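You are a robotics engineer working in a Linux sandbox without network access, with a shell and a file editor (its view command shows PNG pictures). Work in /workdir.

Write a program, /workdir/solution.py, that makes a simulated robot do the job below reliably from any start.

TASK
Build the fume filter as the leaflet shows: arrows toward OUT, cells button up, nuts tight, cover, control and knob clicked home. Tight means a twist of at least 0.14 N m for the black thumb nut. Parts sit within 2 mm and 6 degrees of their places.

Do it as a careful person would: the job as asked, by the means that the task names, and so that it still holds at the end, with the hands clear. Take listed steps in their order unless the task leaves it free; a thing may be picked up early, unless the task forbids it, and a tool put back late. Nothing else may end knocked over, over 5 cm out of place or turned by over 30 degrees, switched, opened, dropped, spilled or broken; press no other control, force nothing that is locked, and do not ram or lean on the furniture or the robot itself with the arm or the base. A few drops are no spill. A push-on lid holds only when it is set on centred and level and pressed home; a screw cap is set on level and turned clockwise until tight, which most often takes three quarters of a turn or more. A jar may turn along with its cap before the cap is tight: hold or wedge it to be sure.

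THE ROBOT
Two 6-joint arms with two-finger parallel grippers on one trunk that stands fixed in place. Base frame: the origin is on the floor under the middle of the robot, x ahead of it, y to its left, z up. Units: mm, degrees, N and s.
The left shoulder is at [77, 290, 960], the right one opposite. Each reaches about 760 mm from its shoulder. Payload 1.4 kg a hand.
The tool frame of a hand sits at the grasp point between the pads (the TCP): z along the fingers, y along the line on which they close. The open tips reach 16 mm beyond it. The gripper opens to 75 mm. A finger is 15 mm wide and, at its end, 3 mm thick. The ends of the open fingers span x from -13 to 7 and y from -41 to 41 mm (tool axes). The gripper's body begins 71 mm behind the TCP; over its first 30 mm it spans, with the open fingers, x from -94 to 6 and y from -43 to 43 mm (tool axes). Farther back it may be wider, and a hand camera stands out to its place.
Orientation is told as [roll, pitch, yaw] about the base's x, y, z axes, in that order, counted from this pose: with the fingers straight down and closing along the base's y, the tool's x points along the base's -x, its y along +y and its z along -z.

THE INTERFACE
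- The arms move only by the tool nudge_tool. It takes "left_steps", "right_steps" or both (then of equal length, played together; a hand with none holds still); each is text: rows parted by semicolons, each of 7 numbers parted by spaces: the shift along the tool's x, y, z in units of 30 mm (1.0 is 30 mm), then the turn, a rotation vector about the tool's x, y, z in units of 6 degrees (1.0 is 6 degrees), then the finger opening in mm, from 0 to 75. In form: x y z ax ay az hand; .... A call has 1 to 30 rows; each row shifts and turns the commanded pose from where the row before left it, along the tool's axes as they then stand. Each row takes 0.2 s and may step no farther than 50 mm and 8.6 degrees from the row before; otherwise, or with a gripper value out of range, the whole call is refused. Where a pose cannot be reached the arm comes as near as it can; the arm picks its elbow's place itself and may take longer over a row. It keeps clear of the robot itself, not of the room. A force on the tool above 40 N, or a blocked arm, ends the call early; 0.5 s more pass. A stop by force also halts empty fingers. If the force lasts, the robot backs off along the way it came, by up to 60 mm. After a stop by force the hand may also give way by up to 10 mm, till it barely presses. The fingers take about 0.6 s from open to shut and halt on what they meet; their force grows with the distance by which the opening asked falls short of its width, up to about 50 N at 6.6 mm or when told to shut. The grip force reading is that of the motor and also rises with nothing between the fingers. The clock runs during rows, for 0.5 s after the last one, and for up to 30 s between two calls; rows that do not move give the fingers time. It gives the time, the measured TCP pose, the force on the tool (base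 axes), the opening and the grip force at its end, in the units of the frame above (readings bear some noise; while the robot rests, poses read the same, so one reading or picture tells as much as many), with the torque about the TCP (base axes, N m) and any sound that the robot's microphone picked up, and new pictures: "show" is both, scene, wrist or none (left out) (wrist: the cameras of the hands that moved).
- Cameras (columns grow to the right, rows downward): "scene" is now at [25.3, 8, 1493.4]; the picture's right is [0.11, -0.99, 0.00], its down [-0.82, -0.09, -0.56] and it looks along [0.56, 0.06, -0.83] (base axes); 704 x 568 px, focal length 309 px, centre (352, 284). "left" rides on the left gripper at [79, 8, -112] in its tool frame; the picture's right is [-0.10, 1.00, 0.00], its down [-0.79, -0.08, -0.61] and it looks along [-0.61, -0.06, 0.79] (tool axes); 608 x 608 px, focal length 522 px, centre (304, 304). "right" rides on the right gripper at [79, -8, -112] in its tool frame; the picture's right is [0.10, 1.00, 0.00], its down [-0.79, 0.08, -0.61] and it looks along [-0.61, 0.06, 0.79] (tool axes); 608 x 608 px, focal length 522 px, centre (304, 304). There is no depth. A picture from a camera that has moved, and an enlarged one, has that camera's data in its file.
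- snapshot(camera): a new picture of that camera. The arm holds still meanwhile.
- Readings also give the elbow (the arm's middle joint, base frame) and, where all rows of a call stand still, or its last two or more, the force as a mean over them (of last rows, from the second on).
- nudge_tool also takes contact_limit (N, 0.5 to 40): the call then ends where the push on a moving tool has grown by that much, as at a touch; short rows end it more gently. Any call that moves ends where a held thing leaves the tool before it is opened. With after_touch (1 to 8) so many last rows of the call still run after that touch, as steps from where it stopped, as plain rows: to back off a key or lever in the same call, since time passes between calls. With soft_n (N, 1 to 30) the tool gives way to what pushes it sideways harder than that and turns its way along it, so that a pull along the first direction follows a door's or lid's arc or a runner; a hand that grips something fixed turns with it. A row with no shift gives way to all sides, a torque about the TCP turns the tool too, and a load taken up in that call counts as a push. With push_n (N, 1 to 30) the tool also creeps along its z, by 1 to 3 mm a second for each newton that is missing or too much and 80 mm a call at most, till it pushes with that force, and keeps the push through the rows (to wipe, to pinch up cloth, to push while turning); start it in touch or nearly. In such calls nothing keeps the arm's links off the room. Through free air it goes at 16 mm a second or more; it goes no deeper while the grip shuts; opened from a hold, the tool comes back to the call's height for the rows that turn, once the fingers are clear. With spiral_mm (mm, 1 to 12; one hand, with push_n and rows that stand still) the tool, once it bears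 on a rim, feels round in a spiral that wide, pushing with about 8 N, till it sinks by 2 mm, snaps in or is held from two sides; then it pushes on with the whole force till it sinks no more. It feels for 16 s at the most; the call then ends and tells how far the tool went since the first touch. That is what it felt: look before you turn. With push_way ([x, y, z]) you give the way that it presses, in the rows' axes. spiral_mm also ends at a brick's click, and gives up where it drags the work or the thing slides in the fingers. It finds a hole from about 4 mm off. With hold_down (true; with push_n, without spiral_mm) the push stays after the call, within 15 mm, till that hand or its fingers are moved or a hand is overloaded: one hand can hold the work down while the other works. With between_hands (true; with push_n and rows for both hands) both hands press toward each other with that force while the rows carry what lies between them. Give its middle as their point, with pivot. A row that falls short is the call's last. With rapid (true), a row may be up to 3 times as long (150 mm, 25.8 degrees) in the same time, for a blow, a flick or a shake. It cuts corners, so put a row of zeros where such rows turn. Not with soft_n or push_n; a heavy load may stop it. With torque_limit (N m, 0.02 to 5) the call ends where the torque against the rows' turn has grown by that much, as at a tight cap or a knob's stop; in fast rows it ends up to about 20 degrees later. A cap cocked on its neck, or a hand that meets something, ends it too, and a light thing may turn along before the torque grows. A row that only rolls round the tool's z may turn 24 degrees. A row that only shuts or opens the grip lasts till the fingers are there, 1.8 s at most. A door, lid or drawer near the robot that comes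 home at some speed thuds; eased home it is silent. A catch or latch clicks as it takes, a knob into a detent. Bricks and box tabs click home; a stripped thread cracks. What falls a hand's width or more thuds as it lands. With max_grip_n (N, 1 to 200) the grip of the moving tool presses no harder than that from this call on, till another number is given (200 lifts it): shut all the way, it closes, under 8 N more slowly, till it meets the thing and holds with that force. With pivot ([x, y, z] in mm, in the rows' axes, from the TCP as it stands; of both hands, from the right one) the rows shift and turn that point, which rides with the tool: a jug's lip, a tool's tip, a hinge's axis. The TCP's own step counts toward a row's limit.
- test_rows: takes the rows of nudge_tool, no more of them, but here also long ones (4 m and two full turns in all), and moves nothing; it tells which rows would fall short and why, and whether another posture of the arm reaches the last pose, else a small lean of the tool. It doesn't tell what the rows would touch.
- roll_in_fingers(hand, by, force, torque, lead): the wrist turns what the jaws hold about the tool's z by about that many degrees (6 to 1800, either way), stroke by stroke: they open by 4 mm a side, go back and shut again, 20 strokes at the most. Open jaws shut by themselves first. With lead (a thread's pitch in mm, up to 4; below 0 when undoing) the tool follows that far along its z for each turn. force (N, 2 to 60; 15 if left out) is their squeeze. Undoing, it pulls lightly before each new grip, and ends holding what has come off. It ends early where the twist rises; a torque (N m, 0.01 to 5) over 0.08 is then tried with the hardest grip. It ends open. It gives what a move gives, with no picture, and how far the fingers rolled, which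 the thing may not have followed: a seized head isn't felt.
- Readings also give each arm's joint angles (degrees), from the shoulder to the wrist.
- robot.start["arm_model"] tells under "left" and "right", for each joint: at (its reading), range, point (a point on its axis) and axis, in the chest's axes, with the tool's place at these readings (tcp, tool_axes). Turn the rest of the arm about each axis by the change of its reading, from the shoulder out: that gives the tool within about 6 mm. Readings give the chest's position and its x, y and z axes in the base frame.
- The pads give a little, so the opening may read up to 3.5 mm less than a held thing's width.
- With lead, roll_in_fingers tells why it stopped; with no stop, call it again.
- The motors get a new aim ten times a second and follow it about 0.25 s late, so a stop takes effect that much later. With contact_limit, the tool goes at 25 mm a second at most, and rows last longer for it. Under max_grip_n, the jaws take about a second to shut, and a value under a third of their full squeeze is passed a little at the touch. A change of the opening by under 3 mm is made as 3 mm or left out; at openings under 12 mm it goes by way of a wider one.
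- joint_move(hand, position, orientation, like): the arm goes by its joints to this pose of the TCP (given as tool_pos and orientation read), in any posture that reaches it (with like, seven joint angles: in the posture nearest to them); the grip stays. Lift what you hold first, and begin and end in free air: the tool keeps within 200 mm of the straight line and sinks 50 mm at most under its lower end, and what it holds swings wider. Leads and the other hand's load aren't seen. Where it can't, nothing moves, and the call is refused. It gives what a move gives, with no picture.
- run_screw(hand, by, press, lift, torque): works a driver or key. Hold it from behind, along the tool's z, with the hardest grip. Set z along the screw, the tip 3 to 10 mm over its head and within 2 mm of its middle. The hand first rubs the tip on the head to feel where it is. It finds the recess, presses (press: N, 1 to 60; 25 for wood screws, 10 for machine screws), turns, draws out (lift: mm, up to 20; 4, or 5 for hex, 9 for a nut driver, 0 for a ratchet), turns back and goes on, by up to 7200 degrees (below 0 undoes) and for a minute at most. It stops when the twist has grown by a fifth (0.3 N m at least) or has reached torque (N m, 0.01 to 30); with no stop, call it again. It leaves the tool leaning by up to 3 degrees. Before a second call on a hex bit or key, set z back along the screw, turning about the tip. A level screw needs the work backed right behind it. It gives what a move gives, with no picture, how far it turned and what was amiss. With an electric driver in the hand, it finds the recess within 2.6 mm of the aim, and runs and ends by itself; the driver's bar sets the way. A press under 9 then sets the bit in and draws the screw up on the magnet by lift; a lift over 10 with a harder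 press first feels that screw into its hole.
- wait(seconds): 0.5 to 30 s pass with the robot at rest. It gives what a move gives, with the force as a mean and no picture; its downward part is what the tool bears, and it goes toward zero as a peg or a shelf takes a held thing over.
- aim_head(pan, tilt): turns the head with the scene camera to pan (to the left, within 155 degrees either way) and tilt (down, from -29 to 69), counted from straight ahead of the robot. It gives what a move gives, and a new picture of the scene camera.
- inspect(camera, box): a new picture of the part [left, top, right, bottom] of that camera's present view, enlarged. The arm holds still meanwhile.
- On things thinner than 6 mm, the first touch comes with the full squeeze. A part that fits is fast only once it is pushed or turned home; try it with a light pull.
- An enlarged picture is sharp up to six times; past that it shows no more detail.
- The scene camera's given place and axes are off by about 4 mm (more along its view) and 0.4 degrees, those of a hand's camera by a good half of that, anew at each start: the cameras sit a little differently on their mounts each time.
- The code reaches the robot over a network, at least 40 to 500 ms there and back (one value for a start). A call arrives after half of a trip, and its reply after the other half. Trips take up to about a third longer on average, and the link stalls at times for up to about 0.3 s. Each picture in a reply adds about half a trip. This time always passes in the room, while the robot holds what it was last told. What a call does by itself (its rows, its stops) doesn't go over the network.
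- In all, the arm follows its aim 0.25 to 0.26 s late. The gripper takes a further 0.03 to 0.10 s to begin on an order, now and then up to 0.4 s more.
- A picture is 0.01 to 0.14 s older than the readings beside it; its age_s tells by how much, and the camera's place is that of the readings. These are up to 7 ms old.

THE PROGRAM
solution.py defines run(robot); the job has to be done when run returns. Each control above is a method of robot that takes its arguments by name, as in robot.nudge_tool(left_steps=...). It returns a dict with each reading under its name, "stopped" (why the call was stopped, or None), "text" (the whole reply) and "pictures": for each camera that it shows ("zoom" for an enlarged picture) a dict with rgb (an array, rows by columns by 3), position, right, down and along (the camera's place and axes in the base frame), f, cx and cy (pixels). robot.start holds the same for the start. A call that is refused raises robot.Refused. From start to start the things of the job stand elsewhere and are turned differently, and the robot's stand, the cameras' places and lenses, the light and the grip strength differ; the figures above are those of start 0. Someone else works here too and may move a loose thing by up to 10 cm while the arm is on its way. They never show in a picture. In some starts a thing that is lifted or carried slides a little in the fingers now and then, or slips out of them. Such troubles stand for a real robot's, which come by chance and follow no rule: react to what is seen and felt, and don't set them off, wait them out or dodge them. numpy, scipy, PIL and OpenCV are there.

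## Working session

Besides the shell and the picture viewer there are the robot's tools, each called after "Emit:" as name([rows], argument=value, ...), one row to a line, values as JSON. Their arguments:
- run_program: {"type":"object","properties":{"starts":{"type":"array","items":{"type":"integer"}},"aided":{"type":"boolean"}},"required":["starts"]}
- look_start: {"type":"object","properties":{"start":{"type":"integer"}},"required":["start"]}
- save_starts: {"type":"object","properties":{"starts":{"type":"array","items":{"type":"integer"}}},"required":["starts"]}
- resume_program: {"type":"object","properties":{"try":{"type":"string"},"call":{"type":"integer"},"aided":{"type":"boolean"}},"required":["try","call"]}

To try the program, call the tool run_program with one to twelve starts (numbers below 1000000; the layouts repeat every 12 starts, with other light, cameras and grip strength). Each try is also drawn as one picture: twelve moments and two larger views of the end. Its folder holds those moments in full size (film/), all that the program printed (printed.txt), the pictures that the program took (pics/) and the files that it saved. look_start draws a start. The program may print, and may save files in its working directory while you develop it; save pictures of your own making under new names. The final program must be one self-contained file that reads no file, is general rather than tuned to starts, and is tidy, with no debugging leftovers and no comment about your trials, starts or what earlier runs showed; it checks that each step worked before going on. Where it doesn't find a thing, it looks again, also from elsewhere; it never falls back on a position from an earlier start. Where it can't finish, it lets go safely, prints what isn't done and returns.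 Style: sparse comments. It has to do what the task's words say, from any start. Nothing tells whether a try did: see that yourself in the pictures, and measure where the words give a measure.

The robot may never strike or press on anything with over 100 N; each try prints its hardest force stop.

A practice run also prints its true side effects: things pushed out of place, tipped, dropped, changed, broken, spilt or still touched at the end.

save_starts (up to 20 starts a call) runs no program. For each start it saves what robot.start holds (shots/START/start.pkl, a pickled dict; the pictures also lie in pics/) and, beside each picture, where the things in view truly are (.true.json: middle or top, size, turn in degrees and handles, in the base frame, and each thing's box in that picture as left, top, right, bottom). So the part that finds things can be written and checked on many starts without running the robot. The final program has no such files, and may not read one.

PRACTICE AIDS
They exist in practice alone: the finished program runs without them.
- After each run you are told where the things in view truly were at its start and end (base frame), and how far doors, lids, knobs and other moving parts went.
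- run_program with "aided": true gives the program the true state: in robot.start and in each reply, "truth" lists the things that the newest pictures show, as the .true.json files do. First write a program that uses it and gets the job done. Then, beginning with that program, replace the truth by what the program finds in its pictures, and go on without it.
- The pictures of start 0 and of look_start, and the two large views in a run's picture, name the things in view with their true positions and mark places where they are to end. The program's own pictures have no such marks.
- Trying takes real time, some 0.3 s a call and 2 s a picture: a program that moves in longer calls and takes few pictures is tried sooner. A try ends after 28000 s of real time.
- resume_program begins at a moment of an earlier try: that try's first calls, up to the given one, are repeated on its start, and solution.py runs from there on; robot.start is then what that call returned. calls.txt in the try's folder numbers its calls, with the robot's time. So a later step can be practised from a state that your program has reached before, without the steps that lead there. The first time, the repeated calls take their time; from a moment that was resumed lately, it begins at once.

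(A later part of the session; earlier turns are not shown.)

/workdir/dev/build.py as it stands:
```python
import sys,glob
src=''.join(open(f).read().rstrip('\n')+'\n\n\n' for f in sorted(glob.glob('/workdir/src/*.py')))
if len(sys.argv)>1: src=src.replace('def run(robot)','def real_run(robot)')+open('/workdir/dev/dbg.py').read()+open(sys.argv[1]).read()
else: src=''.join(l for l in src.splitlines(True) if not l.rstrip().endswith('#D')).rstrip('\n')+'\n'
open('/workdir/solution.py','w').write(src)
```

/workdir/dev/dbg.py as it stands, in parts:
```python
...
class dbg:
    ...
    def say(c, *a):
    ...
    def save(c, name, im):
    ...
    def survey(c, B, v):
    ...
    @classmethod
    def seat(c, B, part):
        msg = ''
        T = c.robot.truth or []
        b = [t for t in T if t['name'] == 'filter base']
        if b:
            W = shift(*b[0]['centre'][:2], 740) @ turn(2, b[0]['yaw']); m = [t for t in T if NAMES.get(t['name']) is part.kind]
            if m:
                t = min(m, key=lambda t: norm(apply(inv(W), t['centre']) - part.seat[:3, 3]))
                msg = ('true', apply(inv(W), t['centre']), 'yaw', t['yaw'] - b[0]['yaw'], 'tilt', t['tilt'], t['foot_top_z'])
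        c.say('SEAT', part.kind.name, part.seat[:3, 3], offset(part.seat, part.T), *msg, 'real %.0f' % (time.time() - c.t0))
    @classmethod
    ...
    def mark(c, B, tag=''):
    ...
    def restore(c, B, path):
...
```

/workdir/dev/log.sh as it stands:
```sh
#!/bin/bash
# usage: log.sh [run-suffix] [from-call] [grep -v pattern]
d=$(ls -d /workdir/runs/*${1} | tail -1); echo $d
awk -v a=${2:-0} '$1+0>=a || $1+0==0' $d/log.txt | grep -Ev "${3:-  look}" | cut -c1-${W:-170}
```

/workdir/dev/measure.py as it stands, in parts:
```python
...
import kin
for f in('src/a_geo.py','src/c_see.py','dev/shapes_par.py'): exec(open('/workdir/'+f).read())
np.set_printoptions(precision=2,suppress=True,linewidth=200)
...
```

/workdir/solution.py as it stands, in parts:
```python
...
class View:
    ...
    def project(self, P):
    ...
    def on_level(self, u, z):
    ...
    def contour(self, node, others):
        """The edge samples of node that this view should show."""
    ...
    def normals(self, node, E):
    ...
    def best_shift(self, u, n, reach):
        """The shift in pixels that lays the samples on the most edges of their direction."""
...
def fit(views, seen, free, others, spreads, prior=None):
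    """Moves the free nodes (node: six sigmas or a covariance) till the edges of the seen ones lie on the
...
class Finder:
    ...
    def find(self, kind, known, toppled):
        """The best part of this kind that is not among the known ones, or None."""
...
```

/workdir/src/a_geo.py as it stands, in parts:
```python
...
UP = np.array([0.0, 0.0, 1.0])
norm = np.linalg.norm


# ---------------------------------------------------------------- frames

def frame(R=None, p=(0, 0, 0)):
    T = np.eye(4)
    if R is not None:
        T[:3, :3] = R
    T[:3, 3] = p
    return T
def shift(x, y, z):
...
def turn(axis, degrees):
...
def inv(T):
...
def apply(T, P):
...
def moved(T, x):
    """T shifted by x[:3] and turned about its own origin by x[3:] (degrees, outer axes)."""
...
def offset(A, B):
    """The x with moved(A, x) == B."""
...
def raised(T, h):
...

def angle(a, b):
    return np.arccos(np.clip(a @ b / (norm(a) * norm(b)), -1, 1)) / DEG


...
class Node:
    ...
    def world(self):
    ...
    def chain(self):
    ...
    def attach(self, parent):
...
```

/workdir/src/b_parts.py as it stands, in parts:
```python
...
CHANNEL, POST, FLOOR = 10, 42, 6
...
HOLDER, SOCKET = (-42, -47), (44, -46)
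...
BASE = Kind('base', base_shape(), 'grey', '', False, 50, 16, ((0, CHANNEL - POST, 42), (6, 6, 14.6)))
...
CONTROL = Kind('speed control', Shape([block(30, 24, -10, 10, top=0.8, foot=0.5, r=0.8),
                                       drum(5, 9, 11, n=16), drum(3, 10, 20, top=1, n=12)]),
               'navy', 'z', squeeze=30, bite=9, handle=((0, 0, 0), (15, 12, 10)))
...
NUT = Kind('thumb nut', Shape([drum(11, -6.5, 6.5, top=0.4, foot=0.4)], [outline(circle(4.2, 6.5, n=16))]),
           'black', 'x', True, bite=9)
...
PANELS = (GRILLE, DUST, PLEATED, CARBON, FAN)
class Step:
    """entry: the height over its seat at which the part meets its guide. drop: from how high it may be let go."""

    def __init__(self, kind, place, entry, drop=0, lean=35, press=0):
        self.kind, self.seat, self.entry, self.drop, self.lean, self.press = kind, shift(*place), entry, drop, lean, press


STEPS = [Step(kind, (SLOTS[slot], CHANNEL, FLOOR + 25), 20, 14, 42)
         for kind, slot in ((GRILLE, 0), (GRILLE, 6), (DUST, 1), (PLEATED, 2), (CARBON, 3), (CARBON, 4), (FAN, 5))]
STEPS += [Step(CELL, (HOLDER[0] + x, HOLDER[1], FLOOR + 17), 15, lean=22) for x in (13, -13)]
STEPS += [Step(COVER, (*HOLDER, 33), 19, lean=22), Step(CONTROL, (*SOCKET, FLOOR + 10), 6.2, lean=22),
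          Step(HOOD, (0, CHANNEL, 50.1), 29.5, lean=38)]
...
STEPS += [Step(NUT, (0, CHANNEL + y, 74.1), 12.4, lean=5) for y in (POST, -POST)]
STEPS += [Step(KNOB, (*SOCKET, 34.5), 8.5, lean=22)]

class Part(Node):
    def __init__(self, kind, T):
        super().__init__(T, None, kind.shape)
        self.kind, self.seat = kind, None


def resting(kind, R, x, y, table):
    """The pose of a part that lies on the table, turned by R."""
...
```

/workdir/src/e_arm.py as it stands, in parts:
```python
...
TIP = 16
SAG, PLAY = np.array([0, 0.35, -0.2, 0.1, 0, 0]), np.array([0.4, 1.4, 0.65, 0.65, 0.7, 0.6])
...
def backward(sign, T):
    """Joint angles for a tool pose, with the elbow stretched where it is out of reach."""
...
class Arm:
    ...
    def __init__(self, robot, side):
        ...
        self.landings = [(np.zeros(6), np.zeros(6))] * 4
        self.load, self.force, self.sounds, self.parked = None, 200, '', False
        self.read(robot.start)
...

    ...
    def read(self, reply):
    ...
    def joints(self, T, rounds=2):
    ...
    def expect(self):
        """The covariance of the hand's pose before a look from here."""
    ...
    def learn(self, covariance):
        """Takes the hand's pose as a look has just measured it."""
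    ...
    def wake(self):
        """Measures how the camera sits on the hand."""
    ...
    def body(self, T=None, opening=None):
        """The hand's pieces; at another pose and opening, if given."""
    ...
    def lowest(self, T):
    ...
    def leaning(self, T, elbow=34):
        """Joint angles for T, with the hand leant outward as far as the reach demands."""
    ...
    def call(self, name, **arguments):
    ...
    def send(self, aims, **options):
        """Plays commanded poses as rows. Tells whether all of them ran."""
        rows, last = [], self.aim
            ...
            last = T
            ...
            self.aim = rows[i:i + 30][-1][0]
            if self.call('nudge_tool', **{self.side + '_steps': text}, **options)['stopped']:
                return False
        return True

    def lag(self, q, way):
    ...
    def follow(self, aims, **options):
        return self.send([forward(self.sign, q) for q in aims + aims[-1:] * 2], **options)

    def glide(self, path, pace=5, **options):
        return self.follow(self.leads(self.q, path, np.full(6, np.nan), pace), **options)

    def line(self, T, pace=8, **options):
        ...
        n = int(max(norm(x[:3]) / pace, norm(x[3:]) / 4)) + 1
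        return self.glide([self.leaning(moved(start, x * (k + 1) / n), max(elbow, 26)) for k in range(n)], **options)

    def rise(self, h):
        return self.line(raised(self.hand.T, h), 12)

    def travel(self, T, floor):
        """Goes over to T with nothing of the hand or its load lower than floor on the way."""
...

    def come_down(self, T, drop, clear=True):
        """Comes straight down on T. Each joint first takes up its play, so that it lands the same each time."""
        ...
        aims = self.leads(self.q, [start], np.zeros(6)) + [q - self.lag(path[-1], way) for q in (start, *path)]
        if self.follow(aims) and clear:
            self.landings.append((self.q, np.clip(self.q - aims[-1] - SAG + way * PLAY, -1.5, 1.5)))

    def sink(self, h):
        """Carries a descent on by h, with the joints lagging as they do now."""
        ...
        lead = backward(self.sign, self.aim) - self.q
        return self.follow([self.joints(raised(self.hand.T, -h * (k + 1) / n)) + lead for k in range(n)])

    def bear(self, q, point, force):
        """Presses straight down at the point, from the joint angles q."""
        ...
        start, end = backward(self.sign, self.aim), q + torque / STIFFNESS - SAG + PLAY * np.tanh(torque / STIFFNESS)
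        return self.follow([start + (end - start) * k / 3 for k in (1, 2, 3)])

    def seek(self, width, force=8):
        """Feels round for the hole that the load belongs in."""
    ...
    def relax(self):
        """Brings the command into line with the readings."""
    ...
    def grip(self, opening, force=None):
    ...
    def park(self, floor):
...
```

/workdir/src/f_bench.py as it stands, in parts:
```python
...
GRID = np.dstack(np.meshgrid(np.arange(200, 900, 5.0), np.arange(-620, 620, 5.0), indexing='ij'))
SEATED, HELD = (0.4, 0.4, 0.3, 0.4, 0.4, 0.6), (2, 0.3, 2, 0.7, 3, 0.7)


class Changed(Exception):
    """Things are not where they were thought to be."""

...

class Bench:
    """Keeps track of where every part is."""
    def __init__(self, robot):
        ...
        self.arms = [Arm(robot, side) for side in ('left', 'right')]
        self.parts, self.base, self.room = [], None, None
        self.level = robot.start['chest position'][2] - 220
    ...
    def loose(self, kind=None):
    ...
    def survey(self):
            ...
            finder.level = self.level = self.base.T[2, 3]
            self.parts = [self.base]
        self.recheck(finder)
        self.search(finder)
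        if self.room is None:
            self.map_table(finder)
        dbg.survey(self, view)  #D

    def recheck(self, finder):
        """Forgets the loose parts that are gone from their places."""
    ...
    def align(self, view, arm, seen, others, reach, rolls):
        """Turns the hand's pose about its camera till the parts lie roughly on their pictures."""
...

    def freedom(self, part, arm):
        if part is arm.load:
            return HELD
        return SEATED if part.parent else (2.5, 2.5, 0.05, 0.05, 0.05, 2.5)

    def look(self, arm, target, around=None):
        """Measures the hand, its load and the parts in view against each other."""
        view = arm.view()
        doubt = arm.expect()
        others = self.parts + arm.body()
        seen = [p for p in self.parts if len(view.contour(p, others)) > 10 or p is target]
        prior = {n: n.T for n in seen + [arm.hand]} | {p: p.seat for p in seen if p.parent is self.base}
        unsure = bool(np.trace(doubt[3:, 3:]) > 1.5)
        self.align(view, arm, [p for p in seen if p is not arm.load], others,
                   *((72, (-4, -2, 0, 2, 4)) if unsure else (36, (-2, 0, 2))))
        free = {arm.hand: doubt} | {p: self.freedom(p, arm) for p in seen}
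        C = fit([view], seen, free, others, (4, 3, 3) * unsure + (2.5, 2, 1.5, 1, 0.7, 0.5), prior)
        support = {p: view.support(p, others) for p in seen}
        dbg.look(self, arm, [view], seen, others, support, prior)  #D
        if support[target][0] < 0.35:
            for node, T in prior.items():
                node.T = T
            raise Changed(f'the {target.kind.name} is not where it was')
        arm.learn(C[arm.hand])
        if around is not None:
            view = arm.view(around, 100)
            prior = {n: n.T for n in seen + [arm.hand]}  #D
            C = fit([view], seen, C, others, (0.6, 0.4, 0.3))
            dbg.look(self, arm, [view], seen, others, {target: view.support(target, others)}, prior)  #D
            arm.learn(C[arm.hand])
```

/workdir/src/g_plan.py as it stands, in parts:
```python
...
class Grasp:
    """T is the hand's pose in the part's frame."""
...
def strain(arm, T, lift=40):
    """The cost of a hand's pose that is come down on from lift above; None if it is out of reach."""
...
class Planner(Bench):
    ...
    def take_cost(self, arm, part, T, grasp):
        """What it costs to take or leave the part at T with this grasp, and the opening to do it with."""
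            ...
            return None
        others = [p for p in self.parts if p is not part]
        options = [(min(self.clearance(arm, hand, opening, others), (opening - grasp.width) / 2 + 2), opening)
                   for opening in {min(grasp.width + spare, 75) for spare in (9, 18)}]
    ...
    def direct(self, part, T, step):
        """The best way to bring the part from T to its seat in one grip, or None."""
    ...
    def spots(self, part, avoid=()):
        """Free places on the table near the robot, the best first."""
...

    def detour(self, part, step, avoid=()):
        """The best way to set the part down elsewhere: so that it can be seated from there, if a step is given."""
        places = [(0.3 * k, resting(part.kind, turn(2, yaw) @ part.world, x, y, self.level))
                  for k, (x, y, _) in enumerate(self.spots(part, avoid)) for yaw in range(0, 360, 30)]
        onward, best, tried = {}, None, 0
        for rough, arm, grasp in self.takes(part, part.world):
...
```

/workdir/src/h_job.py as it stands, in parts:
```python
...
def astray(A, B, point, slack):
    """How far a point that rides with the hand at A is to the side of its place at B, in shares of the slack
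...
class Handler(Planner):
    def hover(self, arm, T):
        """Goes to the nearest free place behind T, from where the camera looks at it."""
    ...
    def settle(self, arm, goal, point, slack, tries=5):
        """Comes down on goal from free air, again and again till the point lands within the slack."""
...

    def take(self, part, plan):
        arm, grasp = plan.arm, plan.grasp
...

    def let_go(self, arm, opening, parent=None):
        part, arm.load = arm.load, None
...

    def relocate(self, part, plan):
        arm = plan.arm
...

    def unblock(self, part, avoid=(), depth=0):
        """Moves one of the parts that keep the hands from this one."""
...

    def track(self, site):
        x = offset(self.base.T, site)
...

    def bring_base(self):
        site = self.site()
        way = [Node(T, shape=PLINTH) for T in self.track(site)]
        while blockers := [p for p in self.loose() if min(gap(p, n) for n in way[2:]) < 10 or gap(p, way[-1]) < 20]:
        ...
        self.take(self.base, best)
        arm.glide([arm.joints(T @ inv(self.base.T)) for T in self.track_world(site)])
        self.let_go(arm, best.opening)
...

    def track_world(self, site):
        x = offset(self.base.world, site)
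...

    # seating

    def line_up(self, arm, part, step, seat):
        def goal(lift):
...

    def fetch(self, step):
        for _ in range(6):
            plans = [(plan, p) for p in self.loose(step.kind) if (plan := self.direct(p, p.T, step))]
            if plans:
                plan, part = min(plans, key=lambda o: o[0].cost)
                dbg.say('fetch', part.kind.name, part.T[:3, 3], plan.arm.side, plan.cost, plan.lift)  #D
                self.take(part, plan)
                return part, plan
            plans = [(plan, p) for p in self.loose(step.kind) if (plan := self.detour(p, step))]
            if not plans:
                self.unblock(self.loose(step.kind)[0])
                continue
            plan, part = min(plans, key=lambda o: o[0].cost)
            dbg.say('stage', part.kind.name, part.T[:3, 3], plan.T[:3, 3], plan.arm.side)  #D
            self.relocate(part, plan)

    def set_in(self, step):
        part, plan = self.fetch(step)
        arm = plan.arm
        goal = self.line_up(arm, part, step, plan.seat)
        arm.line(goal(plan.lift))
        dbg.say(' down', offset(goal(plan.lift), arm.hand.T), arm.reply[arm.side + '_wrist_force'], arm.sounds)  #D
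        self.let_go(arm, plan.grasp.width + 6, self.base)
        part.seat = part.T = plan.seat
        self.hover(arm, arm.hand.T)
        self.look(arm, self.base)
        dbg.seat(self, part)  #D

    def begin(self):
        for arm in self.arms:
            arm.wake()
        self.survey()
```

```bash
cd /workdir && python - <<'EOF'
import re
def sub(path, pairs):
    s=open(path).read()
    for a,b in pairs:
        assert s.count(a)==1,(path,a,s.count(a)); s=s.replace(a,b)
    open(path,'w').write(s)
open('dev/ed.py','w').write('''def sub(path, *pairs):
    path='/workdir/'+path; s=open(path).read()
    for a,b in zip(pairs[::2],pairs[1::2]):
        assert s.count(a)==1,(path,a,s.count(a)); s=s.replace(a,b)
    open(path,'w').write(s)
def cut(path, a, b, new):
    path='/workdir/'+path; s=open(path).read(); assert s.count(a)==1,(a,s.count(a)); i=s.index(a); j=s.index(b,i+1) if b else len(s)
    open(path,'w').write(s[:i]+new+s[j:])
''')
exec(open('dev/ed.py').read())
sub('src/a_geo.py','''norm = np.linalg.norm
''','''norm = np.linalg.norm


class Changed(Exception):
    """Things are not where they were thought to be."""


class Failed(Exception):
    """The job cannot be finished."""
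''')
cut('src/f_bench.py','class Changed(Exception)','class Bench','')
sub('src/e_arm.py','''        """Plays commanded poses as rows. Tells whether all of them ran."""''','''        """Plays commanded poses as rows."""''',
'''            if self.call('nudge_tool', **{self.side + '_steps': text}, **options)['stopped']:
                return False
        return True
''','''            if stop := self.call('nudge_tool', **{self.side + '_steps': text}, **options)['stopped']:
                raise Changed(stop)
''',
'''        if self.follow(aims) and clear:
            self.landings.append((self.q, np.clip(self.q - aims[-1] - SAG + way * PLAY, -1.5, 1.5)))
''','''        self.follow(aims)
        self.landings.append((self.q, np.clip(self.q - aims[-1] - SAG + way * PLAY, -1.5, 1.5)))
''','def come_down(self, T, drop, clear=True)','def come_down(self, T, drop)',
'        return self.send([forward','        self.send([forward','        return self.follow(self.leads','        self.follow(self.leads',
'        return self.glide([self.leaning(moved','        self.glide([self.leaning(moved','        return self.line(raised','        self.line(raised',
'        return self.follow([self.joints(raised','        self.follow([self.joints(raised','        return self.follow([start +','        self.follow([start +')
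cut('src/f_bench.py','    def freedom(self',None,'''    def freedom(self, part, arm):
        if part is arm.load:
            return HELD
        return SEATED if part.seat is not None else ASKEW if part.parent else (2.5, 2.5, 0.05, 0.05, 0.05, 2.5)

    def best_of(self, view, part, guesses, freedom, others):
        """Fits the part from each guess and keeps the pose that the picture bears out best."""
        results = []
        for part.T in guesses:
            fit([view], [part], {part: freedom}, others, (3, 2, 1.5, 1, 0.7, 0.5))
            share, count = view.support(part, others)
            results.append((share * count / (count + 8), part.T))
        part.T = max(results, key=lambda r: r[0])[1]

    def look(self, arm, target, around=None):
        """Measures the hand, its load and the parts in view against each other."""
        view, load = arm.view(), arm.load
        doubt = arm.expect()
        others = self.parts + arm.body()
        seen = [p for p in self.parts if len(view.contour(p, others)) > 10 or p in (target, load)]
        prior = {n: n.T for n in seen + [arm.hand]} | {p: p.seat for p in seen if p.seat is not None}
        if load:
            self.best_of(view, load, [load.T], HELD, others)
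            if view.support(load, others)[0] < 0.6:
                slides = itertools.product((0, -7, 7), (0,), (0, -8, 8, 16), (0,), (0, -12, 12, -25, 25), (0,))
                self.best_of(view, load, [moved(prior[load], np.array(x)) for x in slides], HELD, others)
            prior[load] = load.T
        unsure = bool(np.trace(doubt[3:, 3:]) > 1.5)
        if fixed := [p for p in seen if p is not load]:
            self.align(view, arm, fixed, others, *((72, (-4, -2, 0, 2, 4)) if unsure else (36, (-2, 0, 2))))
        free = {arm.hand: doubt} | {p: self.freedom(p, arm) for p in seen}
        C = fit([view], seen, free, others, (4, 3, 3) * unsure + (2.5, 2, 1.5, 1, 0.7, 0.5), prior)
        support = {p: view.support(p, others) for p in seen}
        dbg.look(self, arm, [view], seen, others, support, prior)  #D
        for part, (share, count) in support.items():
            if share < 0.35 and (part in (target, load) or share < 0.2 and count > 30 and not part.vouched):
                part.vouched = True
                for node, T in prior.items():
                    node.T = T
                raise Changed(f'the {part.kind.name} is not where it was')
        arm.learn(C[arm.hand])
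        if around is not None:
            view = arm.view(around, 100)
            prior = {n: n.T for n in seen + [arm.hand]}  #D
            C = fit([view], seen, C, others, (0.6, 0.4, 0.3))
            dbg.look(self, arm, [view], seen, others, {target: view.support(target, others)}, prior)  #D
            arm.learn(C[arm.hand])
        return view
''')
sub('src/f_bench.py','SEATED, HELD = (0.4, 0.4, 0.3, 0.4, 0.4, 0.6), (2, 0.3, 2, 0.7, 3, 0.7)','SEATED, ASKEW, HELD = (0.4, 0.4, 0.3, 0.4, 0.4, 0.6), (2, 2, 4, 3, 3, 3), (2, 0.3, 2, 0.7, 3, 0.7)',
'''            self.parts = [self.base]
''','''            self.parts = [self.base]
        else:
            self.follow_base(finder)
''',
'''    def recheck(self, finder):''','''    def follow_base(self, finder):
        """Finds the base again, with all that is built on it."""
        view, base, start = finder.view, self.base, self.base.T
        built = [p for p in self.parts if base in p.chain()]
        others, results = built + finder.arms, []
        for yaw, reach in [(0, 4)] + [(a, 48) for a in range(-24, 25, 4)] + [(None, 4)]:
            if yaw is None and not (found := finder.find(BASE, [], False)):
                break
            base.T = found.T if yaw is None else start @ turn(2, yaw)
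            u, n = (np.vstack([view.normals(p, view.contour(p, others))[k] for p in built])[::2] for k in (1, 2))
            middle = view.project(base.T[:3, 3])[0] + view.best_shift(u, n, reach)[0]
            base.T = frame(base.T[:3, :3], view.on_level(middle, self.level))
            fit([view], built, {base: (5, 5, 0.05, 0.05, 0.05, 4)}, others, (3, 2, 1.5, 1, 0.7, 0.7))
            shares, counts = np.array([view.support(p, others, 1.0) for p in built]).T
            results.append((shares @ counts / (counts.sum() + 1), base.T))
            dbg.say('  base?', yaw, results[-1][0], offset(start, base.T)) if yaw == 0 else None  #D
            if results[0][0] > 0.6:
                break
        base.T = max(results, key=lambda r: r[0])[1]

    def recheck(self, finder):''')
sub('src/b_parts.py','self.kind, self.seat = kind, None','self.kind, self.seat, self.vouched = kind, None, False',
'20, 14, 42)','20, 14, 32)','19, lean=22), Step(CONTROL, (*SOCKET, FLOOR + 10), 6.2, lean=22)','19, lean=22, clicks=True),\n          Step(CONTROL, (*SOCKET, FLOOR + 10), 6.2, lean=22, clicks=True)',
'8.5, lean=22)]','8.5, lean=22, clicks=True)]',
'''lean=35, press=0):
        self.kind, self.seat, self.entry, self.drop, self.lean, self.press = kind, shift(*place), entry, drop, lean, press
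''','''lean=32, clicks=False):
        self.kind, self.seat, self.entry = kind, shift(*place), entry
        self.drop, self.lean, self.clicks = drop, lean, clicks
''','20, 14, 32)','20, 14)')
sub('src/g_plan.py','''        others = [p for p in self.parts if p is not part]
        spins =''','''        if part.kind in PANELS and grasp.width > 40:
            return None
        others = [p for p in self.parts if p is not part]
        spins =''')
cut('src/h_job.py','    def take(self','    def let_go','''    def land(self, arm, target, goal, point, slack, close=False):
        """Comes down on goal(), which the looks keep putting right, till a look finds the point within the slack."""
        for k in range(5):
            self.settle(arm, goal(), point(), slack)
            self.look(arm, target, apply(arm.hand.T, point()) if close else None)
            miss = offset(goal(), arm.hand.T)
            dbg.say(' landed', miss, astray(arm.hand.T, goal(), point(), slack))  #D
            if astray(arm.hand.T, goal(), point(), slack) < 1.2 + 0.2 * k and norm(miss[3:]) < 2 + 0.5 * k:
                return
            arm.travel(goal(), self.floor)
        raise Changed('the hand does not come to its place')

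    def take(self, part, plan):
        arm, grasp = plan.arm, plan.grasp
        for other in self.arms:
            if other is not arm and not other.parked:
                other.park(self.floor)
        arm.opening, arm.parked = min(plan.opening, 75), False

        def goal(lift=0):
            return raised(part.world @ grasp.T, lift)

        for _ in range(3):
            before = arm.joints(goal())
            self.hover(arm, goal())
            self.look(arm, part)
            if abs(arm.joints(goal()) - before).max() < 1.5:
                break
        clear = apply(part.world, part.shape.corners)[:, 2].max() + 5 - arm.lowest(goal())
        self.land(arm, part, lambda: goal(clear), lambda: (0, 0, TIP), (2 if part.kind.is_round else 3.5, 1.8))
        if not arm.sink_to(goal()[2, 3], 2):
            raise Changed(f'the fingers do not get down beside the {part.kind.name}')
        dbg.say(' take', part.kind.name, offset(goal(), arm.hand.T))  #D
        arm.grip(0, part.kind.squeeze)
        dbg.say(' gap', arm.gap, grasp.width, arm.reply[arm.side + '_gripper_force'])  #D
        if not grasp.width - 4.5 < arm.gap < grasp.width + 2.5:
            arm.grip(plan.opening)
            raise Changed(f'the {part.kind.name} was not gripped')
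        part.attach(arm.hand)
        arm.load, arm.held, part.seat, part.vouched = part, arm.gap, None, False
        part.T[1, 3] = inv(grasp.T)[1, 3]

''')
sub('src/e_arm.py','''    def bear(self''','''    def sink_to(self, z, slack):
        """Sinks to that height. Tells whether nothing kept the hand from it."""
        for extra in (0, 0, 3):
            if (h := self.hand.T[2, 3] - z) < slack:
                break
            self.sink(h + extra if extra == 0 or h < 8 else 8)
        return self.hand.T[2, 3] - z < slack

    def bear(self''',"self.load, self.force, self.sounds, self.parked = None, 200, '', False","self.load, self.held, self.force, self.sounds, self.parked = None, 0, 200, '', False")
cut('src/h_job.py','    def track(self','    def bring_base','''    def track(self, site, n):
        x = offset(self.base.world, site)
        return [moved(self.base.world, x * np.repeat([t, t * t], 3)) for t in np.linspace(0, 1, n)]

''')
cut('src/h_job.py','    def track_world','    # seating','')
sub('src/h_job.py','self.track(site)]','self.track(site, 11)]','self.track_world(site)','self.track(site, 16)')
cut('src/h_job.py','    def line_up',None,'''    def fetch(self, step):
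        """Takes a part for the step with a grip that can seat it, setting it down once on the way if need be."""
        for _ in range(8):
            parts = self.loose(step.kind) or [p for p in self.parts if p.kind is step.kind and p.seat is None]
            if not parts:
                raise Changed(f'no {step.kind.name} is to be seen')
            plans = [(plan.cost, plan, p) for p in parts if (plan := self.direct(p, p.world, step))]
            if not plans or min(o[0] for o in plans) > 7:
                plans += [(plan.cost + 1, plan, p) for p in parts if (plan := self.detour(p, step))]
            if not plans:
                self.unblock(parts[0])
                continue
            _, plan, part = min(plans, key=lambda o: o[0])
            dbg.say('fetch' if hasattr(plan, 'seat') else 'stage', part.kind.name, part.T[:3, 3], plan.arm.side, plan.cost, plan.grasp.width, angle((part.world @ plan.grasp.T)[:3, 2], -UP))  #D
            if hasattr(plan, 'seat'):
                self.take(part, plan)
                return part, plan
            self.relocate(part, plan)
        raise Failed(f'the {step.kind.name} cannot be brought to its place')

    def set_in(self, step):
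        part, plan = self.fetch(step)
        arm, seat = plan.arm, plan.seat

        def goal(lift=0):
            return raised(self.base.world @ seat, lift) @ inv(part.T)

        def foot():
            return apply(part.T, (0, 0, part.shape.low[2] * seat[2, 2]))

        def height():
            return arm.hand.T[2, 3] - goal()[2, 3]

        def rep(t): dbg.say('   ' + t, offset(self.base.world @ seat, part.world), backward(arm.sign, arm.aim) - arm.q, arm.reply.get(arm.side + '_mean force'))  #D
        self.hover(arm, goal())
        self.look(arm, part)
        self.land(arm, part, lambda: goal(step.entry + 4), foot, (1.4, 0.7) if part.kind in PANELS else (0.9, 0.9), True)
        dbg.mark(self, 'lined')  #D
        arm.sounds = ''
        arm.sink_to(goal(max(plan.lift, step.entry - 8))[2, 3], 1.5)
        rep('entry')  #D
        if height() > step.entry - 2.5 and step.kind is not NUT:
            arm.seek(3)
            rep('seek')  #D
        arm.sink_to(goal(plan.lift)[2, 3], 1)
        rep('down')  #D
        if plan.lift == 0:
            start = arm.hand.T
            for force in range(5, 31 if step.clicks else 6, 5):
                arm.bear(arm.q, part.world[:3, 3], force)
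                rep(f'press {force}')  #D
                if 'click' in arm.sounds or norm(offset(start, arm.hand.T)[:2]) > 4:
                    break
            arm.bear(arm.q, part.world[:3, 3], 0)
            self.look(arm, part, part.world[:3, 3])
            rep('seen')  #D
        if step.kind is NUT:
            for k in range(4):
                r = arm.call('roll_in_fingers', hand=arm.side, by=1800, torque=0.2, lead=1.0); rep('roll'); dbg.say(arm.q, arm.gap)
                dbg.save('l', arm.view().rgb); dbg.seat(self, part, seat)
                if arm.reply.get('the fingers rolled', 1800) < 1000: break
            arm.relax()
        self.let_go(arm, plan.grasp.width + 6, self.base)
        part.T = seat
        self.hover(arm, arm.hand.T)
        self.look(arm, self.base)
        dbg.seat(self, part, seat)  #D
        part.seat = seat

    def recover(self):
        for arm in self.arms:
            if arm.load and arm.gap < arm.held - 3:
                self.parts.remove(arm.load)
                arm.load = None
            if not arm.parked and arm.lowest(arm.hand.T) < self.floor - 4:
                arm.rise(self.floor - arm.lowest(arm.hand.T))
        self.survey()

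    def attempt(self, action, *arguments):
        for _ in range(8):
            try:
                return action(*arguments)
            except Changed as change:
                dbg.say('CHANGED', change)  #D
                self.recover()
        raise Failed('too many tries')

    def begin(self):
        for arm in self.arms:
            arm.wake()
        self.survey()
''')
sub('dev/dbg.py','def seat(c, B, part):','def seat(c, B, part, seat):',"t['centre']) - part.seat[:3, 3]))","t['centre']) - seat[:3, 3]))","part.seat[:3, 3], offset(part.seat, part.T)","seat[:3, 3], offset(seat, inv(B.base.world) @ part.world)")
EOF
cat > dev/x3.py <<'EOF'
def go(robot):
    B=Handler(robot); dbg.restore(B, '/workdir/runs/019_start0/m_0054.pkl')
    for st in STEPS[7:14] + STEPS[16:] + STEPS[14:16]:
        B.attempt(B.set_in, st)
EOF
python dev/build.py dev/x3.py; python -m pyflakes solution.py 2>/dev/null | head; python -c "import ast;ast.parse(open('/workdir/solution.py').read())"
```

```text
(no output)
```

Emit:
resume_program(try="019_start0", call=54, aided=true)

```text
start 0: the program ran to its end; ended at 306 s after 121 calls; force stops 0; side effects: fume cover on the floor; picture: runs/026_start0/film.png
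truly, at the start (base frame, mm): filter base middle [560.0, -7.0, 780.0], turned -68.0 degrees; filter grille middle [443.0, 383.0, 765.0], turned -81.0 degrees; dust filter middle [397.0, 202.0, 765.0], turned -67.0 degrees; pleated filter middle [569.0, 238.0, 765.0], turned -84.0 degrees; carbon cartridge middle [483.0, 264.0, 765.0], turned -98.0 degrees; carbon cartridge middle [561.0, 144.0, 765.0], turned -89.0 degrees; filter fan middle [566.0, 301.0, 765.0], turned -94.0 degrees; filter grille middle [691.0, 122.0, 765.0], turned -123.0 degrees; filter hood middle [627.0, -223.0, 764.0], turned -95.0 degrees; damper ring middle [512.0, -137.0, 744.0], turned -92.0 degrees; battery cell middle [508.0, 199.0, 758.0], turned -125.0 degrees; damper ring middle [515.0, -175.0, 744.0], turned -91.0 degrees; battery cell middle [376.0, 69.0, 758.0], turned -62.0 degrees; black thumb nut middle [442.0, -256.0, 747.0], turned -81.0 degrees; black thumb nut middle [557.0, -337.0, 747.0], turned -113.0 degrees; cell cover middle [431.0, -197.0, 752.0], turned -59.0 degrees
truly, at the end (base frame, mm): filter base middle [428.0, -43.0, 780.0], turned -136.0 degrees; filter grille middle [443.0, 383.0, 765.0], turned -81.0 degrees; dust filter middle [397.0, 202.0, 765.0], turned -67.0 degrees; pleated filter middle [569.0, 238.0, 765.0], turned -84.0 degrees; carbon cartridge middle [483.0, 264.0, 765.0], turned -98.0 degrees; carbon cartridge middle [561.0, 144.0, 765.0], turned -89.0 degrees; filter fan middle [566.0, 301.0, 765.0], turned -94.0 degrees; filter grille middle [691.0, 122.0, 765.0], turned -123.0 degrees; filter hood middle [627.0, -223.0, 764.0], turned -95.0 degrees; damper ring middle [512.0, -137.0, 744.0], turned -92.0 degrees; battery cell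 middle [434.0, 29.0, 764.0], turned -65.0 degrees; damper ring middle [515.0, -175.0, 744.0], turned -91.0 degrees; battery cell middle [415.0, 11.0, 764.0], turned -12.0 degrees; black thumb nut middle [442.0, -256.0, 747.0], turned -81.0 degrees; black thumb nut middle [557.0, -337.0, 747.0], turned -113.0 degrees; speed control middle [434.0, -330.0, 755.0], turned -176.0 degrees
f.fetch(step)
                 ~~~~~~~~~~^^^^^^
  File "solution.py", line 1373, in fetch
    self.unblock(parts[0])
    ~~~~~~~~~~~~^^^^^^^^^^
  File "solution.py", line 1314, in unblock
    raise Failed(f'the {part.kind.name} cannot be reached')
<run_path>.Failed: the cell cover cannot be reached
```

```bash
cd /workdir && dev/log.sh "" 0 "  look|settle|MARK| take| gap|landed"
```

```text
/workdir/runs/026_start0
  54   100 fetch cell [380.9  64.9 751.8] left 1.16 18.05 0.03
  80   150    entry [-0.1  0.3  6.9  0.1 -0.   0. ] [-0.2  1.4  0.4 -0.4 -0.8 -0.6] [-0.45, -0.01, 1.45]
  81   151    down [-0.3  0.2 -0.4  0.1 -0.   0. ] [-0.3  1.4  0.2 -0.3 -0.8 -0.6] [0.02, -0.47, 2.56]
  82   153    press 5 [-0.4  0.6 -1.5  0.3 -0.  -0.1] [-0.1  2.4  1.5 -1.   1.4 -0. ] [-0.83, -0.21, 7.3]
  85   154    seen [-0.3  0.3 -0.1 -0.2 -0.4  0.1] [ 0.   0.  -0.1 -0.   0.2 -0.1] [1.22, -1.23, 0.61]
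  90   161 SEAT cell [-29. -47.  23.] [ 0.1 -0.6  0.3  0.2  0.5  0.2] true [-28.2 -47.9  24. ] yaw 124.00 tilt 0 [746.0, 781.0] real 42
  90   161 fetch cell [513.  194.9 751.8] left 1.58 18.05 0.04
 119   221    entry [-0.   0.6  6.9 -0.1 -0.1  0.2] [-0.2  1.8 -0.3 -0.1 -0.6 -0.7] [-1.31, 0.76, 1.71]
 120   222    down [ 0.2  0.4 -0.3 -0.1 -0.1  0.3] [-0.1  1.7 -0.2 -0.1 -0.6 -0.8] [-0.27, 0.27, 2.58]
 121   224    press 5 [ 0.3  1.1 -1.1  0.1 -0.3  0.3] [-0.   2.6  1.1 -0.7  1.3 -0.1] [4.78, -3.04, 9.4]
 124   225    seen [ 0.5  0.7 -0.6 -0.1 -0.5  0.2] [-0.1 -0.   0.  -0.1  0.1  0. ] [2.24, -1.44, 1.29]
 129   232 SEAT cell [-55. -47.  23.] [ 0.3 -0.8 -0.3 -1.8 -2.  -0. ] true [-54.3 -47.6  24. ] yaw 71.00 tilt 0 [746.0, 781.0] real 91
 129   232 fetch cell cover [ 437.  -202.7  746.8] right 2.49 27.00 10.00
 147   271 CHANGED the carbon cartridge is not where it was
 154   281   base? 0 0.67 [ 1.1  1.1 -0.2 -0.1 -0.   0.3]
 154   281 survey level 734.82 missing [] real 126
 154   281 fetch cell cover [-0.6 -0.1 18.8] right 2.00 27.00 13.36
 155   284    > nudge_tool heard: thud
 156   284 CHANGED the cell cover is not where it was
 161   289   base? 0 0.67 [ 0.  -0.  -0.  -0.1 -0.  -0. ]
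 161   289 survey level 734.82 missing [] real 133
 161   289 fetch cell cover [ 9.5 -0.1 29.3] right 6.17 27.00 15.70
 163   292 CHANGED the cell cover is not where it was
 168   297   base? 0 0.67 [ 0.  -0.  -0.  -0.1 -0.  -0. ]
 168   297 survey level 734.82 missing [] real 140
 168   297 stage cell cover [ 2.4 -0.3 21. ] right 2.34 27.00 17.75
 170   301 CHANGED the cell cover is not where it was
 175   305   base? 0 0.67 [ 0.  -0.  -0.  -0.1 -0.  -0. ]
 175   305 survey level 734.82 missing [] real 148
 175   305 Traceback (most recent call last):
  File "solution.py", line 1538, in run
    try: go(robot)
         ~~^^^^^^^
  File "solution.py", line 1544, in go
    B.attempt(B.set_in, st)
    ~~~~~~~~~^^^^^^^^^^^^^^
  File "solution.py", line 1444, in attempt
    return action(*arguments)
  File "solution.py", line 1384, in set_in
    part, plan = self.fetch(step)
                 ~~~~~~~~~~^^^^^^
  File "solution.py", line 1373, in fetch
    self.unblock(parts[0])
    ~~~~~~~~~~~~^^^^^^^^^^
  File "solution.py", line 1314, in unblock
    raise Failed(f'the {part.kind.name} cannot be reached')
<run_path>.Failed: the cell cover cannot be reached
```

```bash
cd /workdir && W=260 dev/log.sh "" 130 xxx | head -14
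```

```text
/workdir/runs/026_start0
 132   242   look r [ 2.1 -1.9  0.3 -0.2 -0.5  0.3] hood:0.39[ 0.7 -1.9 -0.   0.  -0.  -0.7] cell:0.94[-0.6  1.7  0.  -0.  -0.   1. ] knob:0.94 damp:0.96 damp:0.96 spee:0.83 thum:0.88[ 1.3 -2.5  0.  -0.  -0.  -0.2] thum:0.83
 133   246   settle [-1.1 -0.6 -0.5] 0.70 [-0.1 -0.3  0.7 -0.5 -0.   0.2] [ 12.  37. 102.  39.  96.  73.]
 134   246   look r [ 0.7  0.1 -0.9  0.3  0.2  0.1] base:0.79 hood:0.55 cell:0.96 damp:0.96 thum:0.87 thum:0.79
 134   246  landed [-1.1  0.5 -1.7  0.4  0.1  0.2] 0.51
 135   248  take cell cover [-1.  -0.3 -1.   0.3  0.3  0.2]
 137   250  gap 26.60 27.00 26.80
 140   259   look r [ 2.  -3.2  0.2  0.3  0.1 -0. ] base:0.67[-2.1  0.8  0.   0.   0.   0.5] cell:0.88 plea:0.86[ 1.5  1.8  0.   0.   0.  -3.1] dust:0.91 carb:0.89 carb:0.92[ 0.7 -0.9 -0.  -0.  -0.  -8.7] cell:0.70 gril:0.69[-2.6  3.2 -0.   0.   0.   0.3] gril
 141   264   settle [ 0.3 -0.7  0.3] 0.82 [-0.1  0.  -0.1  0.1 -0.1  0.1] [41. 57. 56. 59. 87. -3.]
 142   264   look r [-0.7  0.8 -0.3 -0.   0.1  0.1] base:0.73 cell:0.92 plea:0.96 dust:0.94 carb:0.93
 143   264   look r [ 0. -0.  0. -0.  0. -0.] cell:0.96
 143   264  landed [-0.9  0.8  0.8 -0.6  1.2  0.2] 1.82
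 146   271   settle [-0.6  0.1  0.2] 0.68 [ 0.1 -0.1  0.2 -0.1  0.   0.2] [41. 56. 59. 56. 87. -3.]
 147   271   look r [ 0.  -0.2  0.2 -0.   0.  -0. ] base:0.71 cell:0.88 plea:0.99 dust:0.94 carb:0.88 carb:0.13[-1.7  3.   0.   0.   0.   1.6] gril:0.99
```

View /workdir/runs/026_start0/l_0147.jpg

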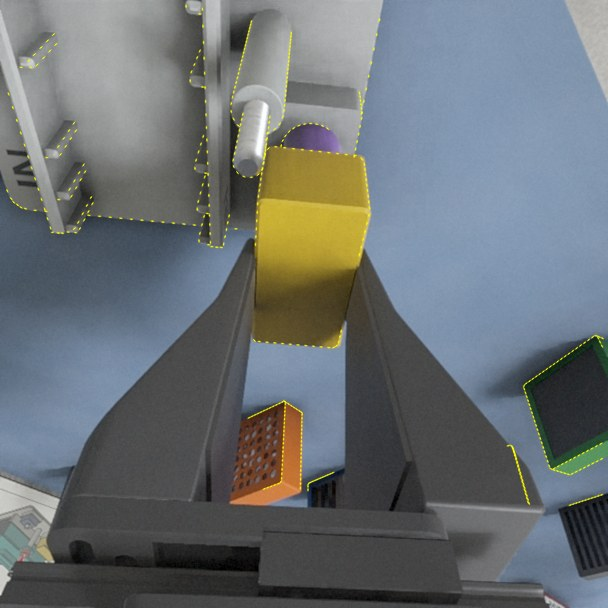

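```bash
cd /workdir && python - <<'EOF'
exec(open('dev/ed.py').read())
sub('src/f_bench.py','''        seen = [p for p in self.parts if len(view.contour(p, others)) > 10 or p in (target, load)]
''','''        seen = [p for p in self.parts if p in (target, load) or len(view.contour(p, others)) > 10
                and view.project(p.world[:3, 3])[0][1] < 0.72 * view.size[1]]
''')
cut('src/f_bench.py','        for part, (share, count) in support.items():','        arm.learn(C[arm.hand])','''        for part, (share, count) in support.items():
            if part in (target, load):
                gone = share < 0.35
            else:
                gone = share < 0.2 and count > 30 and not part.vouched
                self.stale, part.vouched = self.stale or gone, part.vouched or gone
            if gone and (load is None or part in (target, load, self.base)):
                for node, T in prior.items():
                    node.T = T
                raise Changed(f'the {part.kind.name} is not where it was')
''')
sub('src/f_bench.py','''            prior = {n: n.T for n in seen + [arm.hand]}  #D
            C = fit([view], seen, C, others, (0.6, 0.4, 0.3))
            dbg.look(self, arm, [view], seen, others, {target: view.support(target, others)}, prior)  #D
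            arm.learn(C[arm.hand])
''','''            before = {n: n.T for n in seen + [arm.hand]}  #D
            C = fit([view], seen, C, others, (0.6, 0.4, 0.3))
            dbg.look(self, arm, [view], seen, others, {target: view.support(target, others)}, before)  #D
            arm.learn(C[arm.hand])
        for part in set(seen) & set(self.loose()) - {target}:
            if support[part][0] < 0.7 or support[part][1] < 30 or norm(part.T[:3, 3] - target.world[:3, 3]) > 150:
                part.T = prior[part]
''','self.parts, self.base, self.room = [], None, None','self.parts, self.base, self.room, self.stale = [], None, None, False',
'''        if self.room is None:
''','''        self.stale = False
        if self.room is None:
''')
sub('src/g_plan.py','''    def detour(self, part, step, avoid=()):
        """The best way to set the part down elsewhere: so that it can be seated from there, if a step is given."""
        places = [(0.3 * k, resting(part.kind, turn(2, yaw) @ part.world, x, y, self.level))
                  for k, (x, y, _) in enumerate(self.spots(part, avoid)) for yaw in range(0, 360, 30)]
''','''    def places(self, part, avoid=()):
        """Ranked poses in which the part could lie on the free places."""
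        return [(0.3 * k, resting(part.kind, turn(2, yaw) @ levelled(part.world), x, y, self.level))
                for k, (x, y, _) in enumerate(self.spots(part, avoid)) for yaw in range(0, 360, 30)]

    def detour(self, part, step, avoid=()):
        """The best way to set the part down elsewhere: so that it can be seated from there, if a step is given."""
        places = self.places(part, avoid)
''')
sub('src/a_geo.py','''def angle(a, b):''','''def levelled(T):
    """T turned by the least that makes one of its axes upright."""
    k = abs(T[2, :3]).argmax()
    up = T[:3, k] * np.sign(T[2, k])
    axis = np.cross(up, UP)
    return moved(T, np.r_[0, 0, 0, axis * angle(up, UP) / (norm(axis) + 1e-12)])


def angle(a, b):''')
cut('src/h_job.py','    def relocate(self','    def unblock','''    def put_down(self, arm, T, opening):
        part = arm.load
        self.hover(arm, T @ inv(part.T))
        self.settle(arm, raised(T @ inv(part.T), 10), (0, 0, TIP), (6, 6))
        for _ in range(4):
            if not arm.sink_to(arm.hand.T[2, 3] - 8, 4):
                break
        arm.bear(arm.q, part.world[:3, 3], 0)
        self.let_go(arm, opening)
        part.T = resting(part.kind, levelled(part.T), *part.T[:2, 3], self.level)
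        self.hover(arm, arm.hand.T)

    def unload(self, arm):
        """Sets whatever the hand holds on the nearest free place."""
        part, grasp = arm.load, Grasp(inv(arm.load.T), arm.held + 1, 0)
        options = [(rank + cost, T) for rank, T in self.places(part) if (cost := strain(arm, T @ grasp.T)) is not None]
        for _, T in sorted(options, key=lambda o: o[0]):
            if put := self.take_cost(arm, part, T, grasp):
                return self.put_down(arm, T, put[1])
        self.put_down(arm, arm.origin @ part.T, grasp.width + 9)

    def relocate(self, part, plan):
        self.take(part, plan)
        self.hover(plan.arm, plan.T @ inv(part.T))
        self.look(plan.arm, part)
        self.put_down(plan.arm, plan.T, plan.release)
        self.look(plan.arm, part)

''')
sub('src/h_job.py','arm.load, arm.held, part.seat, part.vouched = part, arm.gap, None, False','arm.load, arm.held, arm.origin, part.seat, part.vouched = part, arm.gap, arm.hand.T, None, False',
'''                arm.rise(self.floor - arm.lowest(arm.hand.T))
''','''                arm.rise(self.floor - arm.lowest(arm.hand.T))
            if arm.load:
                self.unload(arm)
''','''        for _ in range(8):
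            parts = self''','''        for _ in range(8):
            if self.stale:
                self.survey()
            parts = self''')
sub('src/e_arm.py',"self.load, self.held, self.force, self.sounds, self.parked = None, 0, 200, '', False","self.load, self.held, self.origin = None, 0, None\n        self.force, self.sounds, self.parked = 200, '', False")
EOF
python dev/build.py dev/x3.py
```

```text
(no output)
```

Emit:
resume_program(try="019_start0", call=54, aided=true)

```text
start 0: the program ran to its end; ended at 1755 s after 674 calls; force stops 0; side effects: none; picture: runs/027_start0/film.png
truly, at the start (base frame, mm): filter base middle [560.0, -7.0, 780.0], turned -68.0 degrees; filter grille middle [443.0, 383.0, 765.0], turned -81.0 degrees; dust filter middle [397.0, 202.0, 765.0], turned -67.0 degrees; pleated filter middle [569.0, 238.0, 765.0], turned -84.0 degrees; carbon cartridge middle [483.0, 264.0, 765.0], turned -98.0 degrees; carbon cartridge middle [561.0, 144.0, 765.0], turned -89.0 degrees; filter fan middle [566.0, 301.0, 765.0], turned -94.0 degrees; filter grille middle [691.0, 122.0, 765.0], turned -123.0 degrees; filter hood middle [627.0, -223.0, 764.0], turned -95.0 degrees; damper ring middle [512.0, -137.0, 744.0], turned -92.0 degrees; battery cell middle [508.0, 199.0, 758.0], turned -125.0 degrees; damper ring middle [515.0, -175.0, 744.0], turned -91.0 degrees; battery cell middle [376.0, 69.0, 758.0], turned -62.0 degrees; black thumb nut middle [442.0, -256.0, 747.0], turned -81.0 degrees; black thumb nut middle [557.0, -337.0, 747.0], turned -113.0 degrees; cell cover middle [431.0, -197.0, 752.0], turned -59.0 degrees
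truly, at the end (base frame, mm): filter base middle [429.0, -47.0, 780.0], turned -132.0 degrees; filter grille middle [443.0, 383.0, 765.0], turned -81.0 degrees; dust filter middle [397.0, 202.0, 765.0], turned -67.0 degrees; pleated filter middle [569.0, 238.0, 765.0], turned -84.0 degrees; carbon cartridge middle [483.0, 264.0, 765.0], turned -98.0 degrees; carbon cartridge middle [561.0, 144.0, 765.0], turned -89.0 degrees; filter fan middle [566.0, 301.0, 765.0], turned -94.0 degrees; filter grille middle [691.0, 122.0, 765.0], turned -123.0 degrees; filter hood middle [437.0, -54.0, 790.0], turned -133.0 degrees; damper ring middle [406.0, -26.0, 805.0], turned -48.0 degrees; battery cell middle [432.0, 25.0, 764.0], turned -30.0 degrees; battery cell middle [414.0, 6.0, 764.0], turned -8.0 degrees; black thumb nut middle [405.0, -26.0, 821.0], turned 116.0 degrees; cell cover middle [422.0, 15.0, 773.0], turned 48.0 degrees; speed control middle [365.0, -49.0, 761.0], turned -132.0 degrees; speed knob middle [365.0, -49.0, 774.0], turned 9.0 degrees
```

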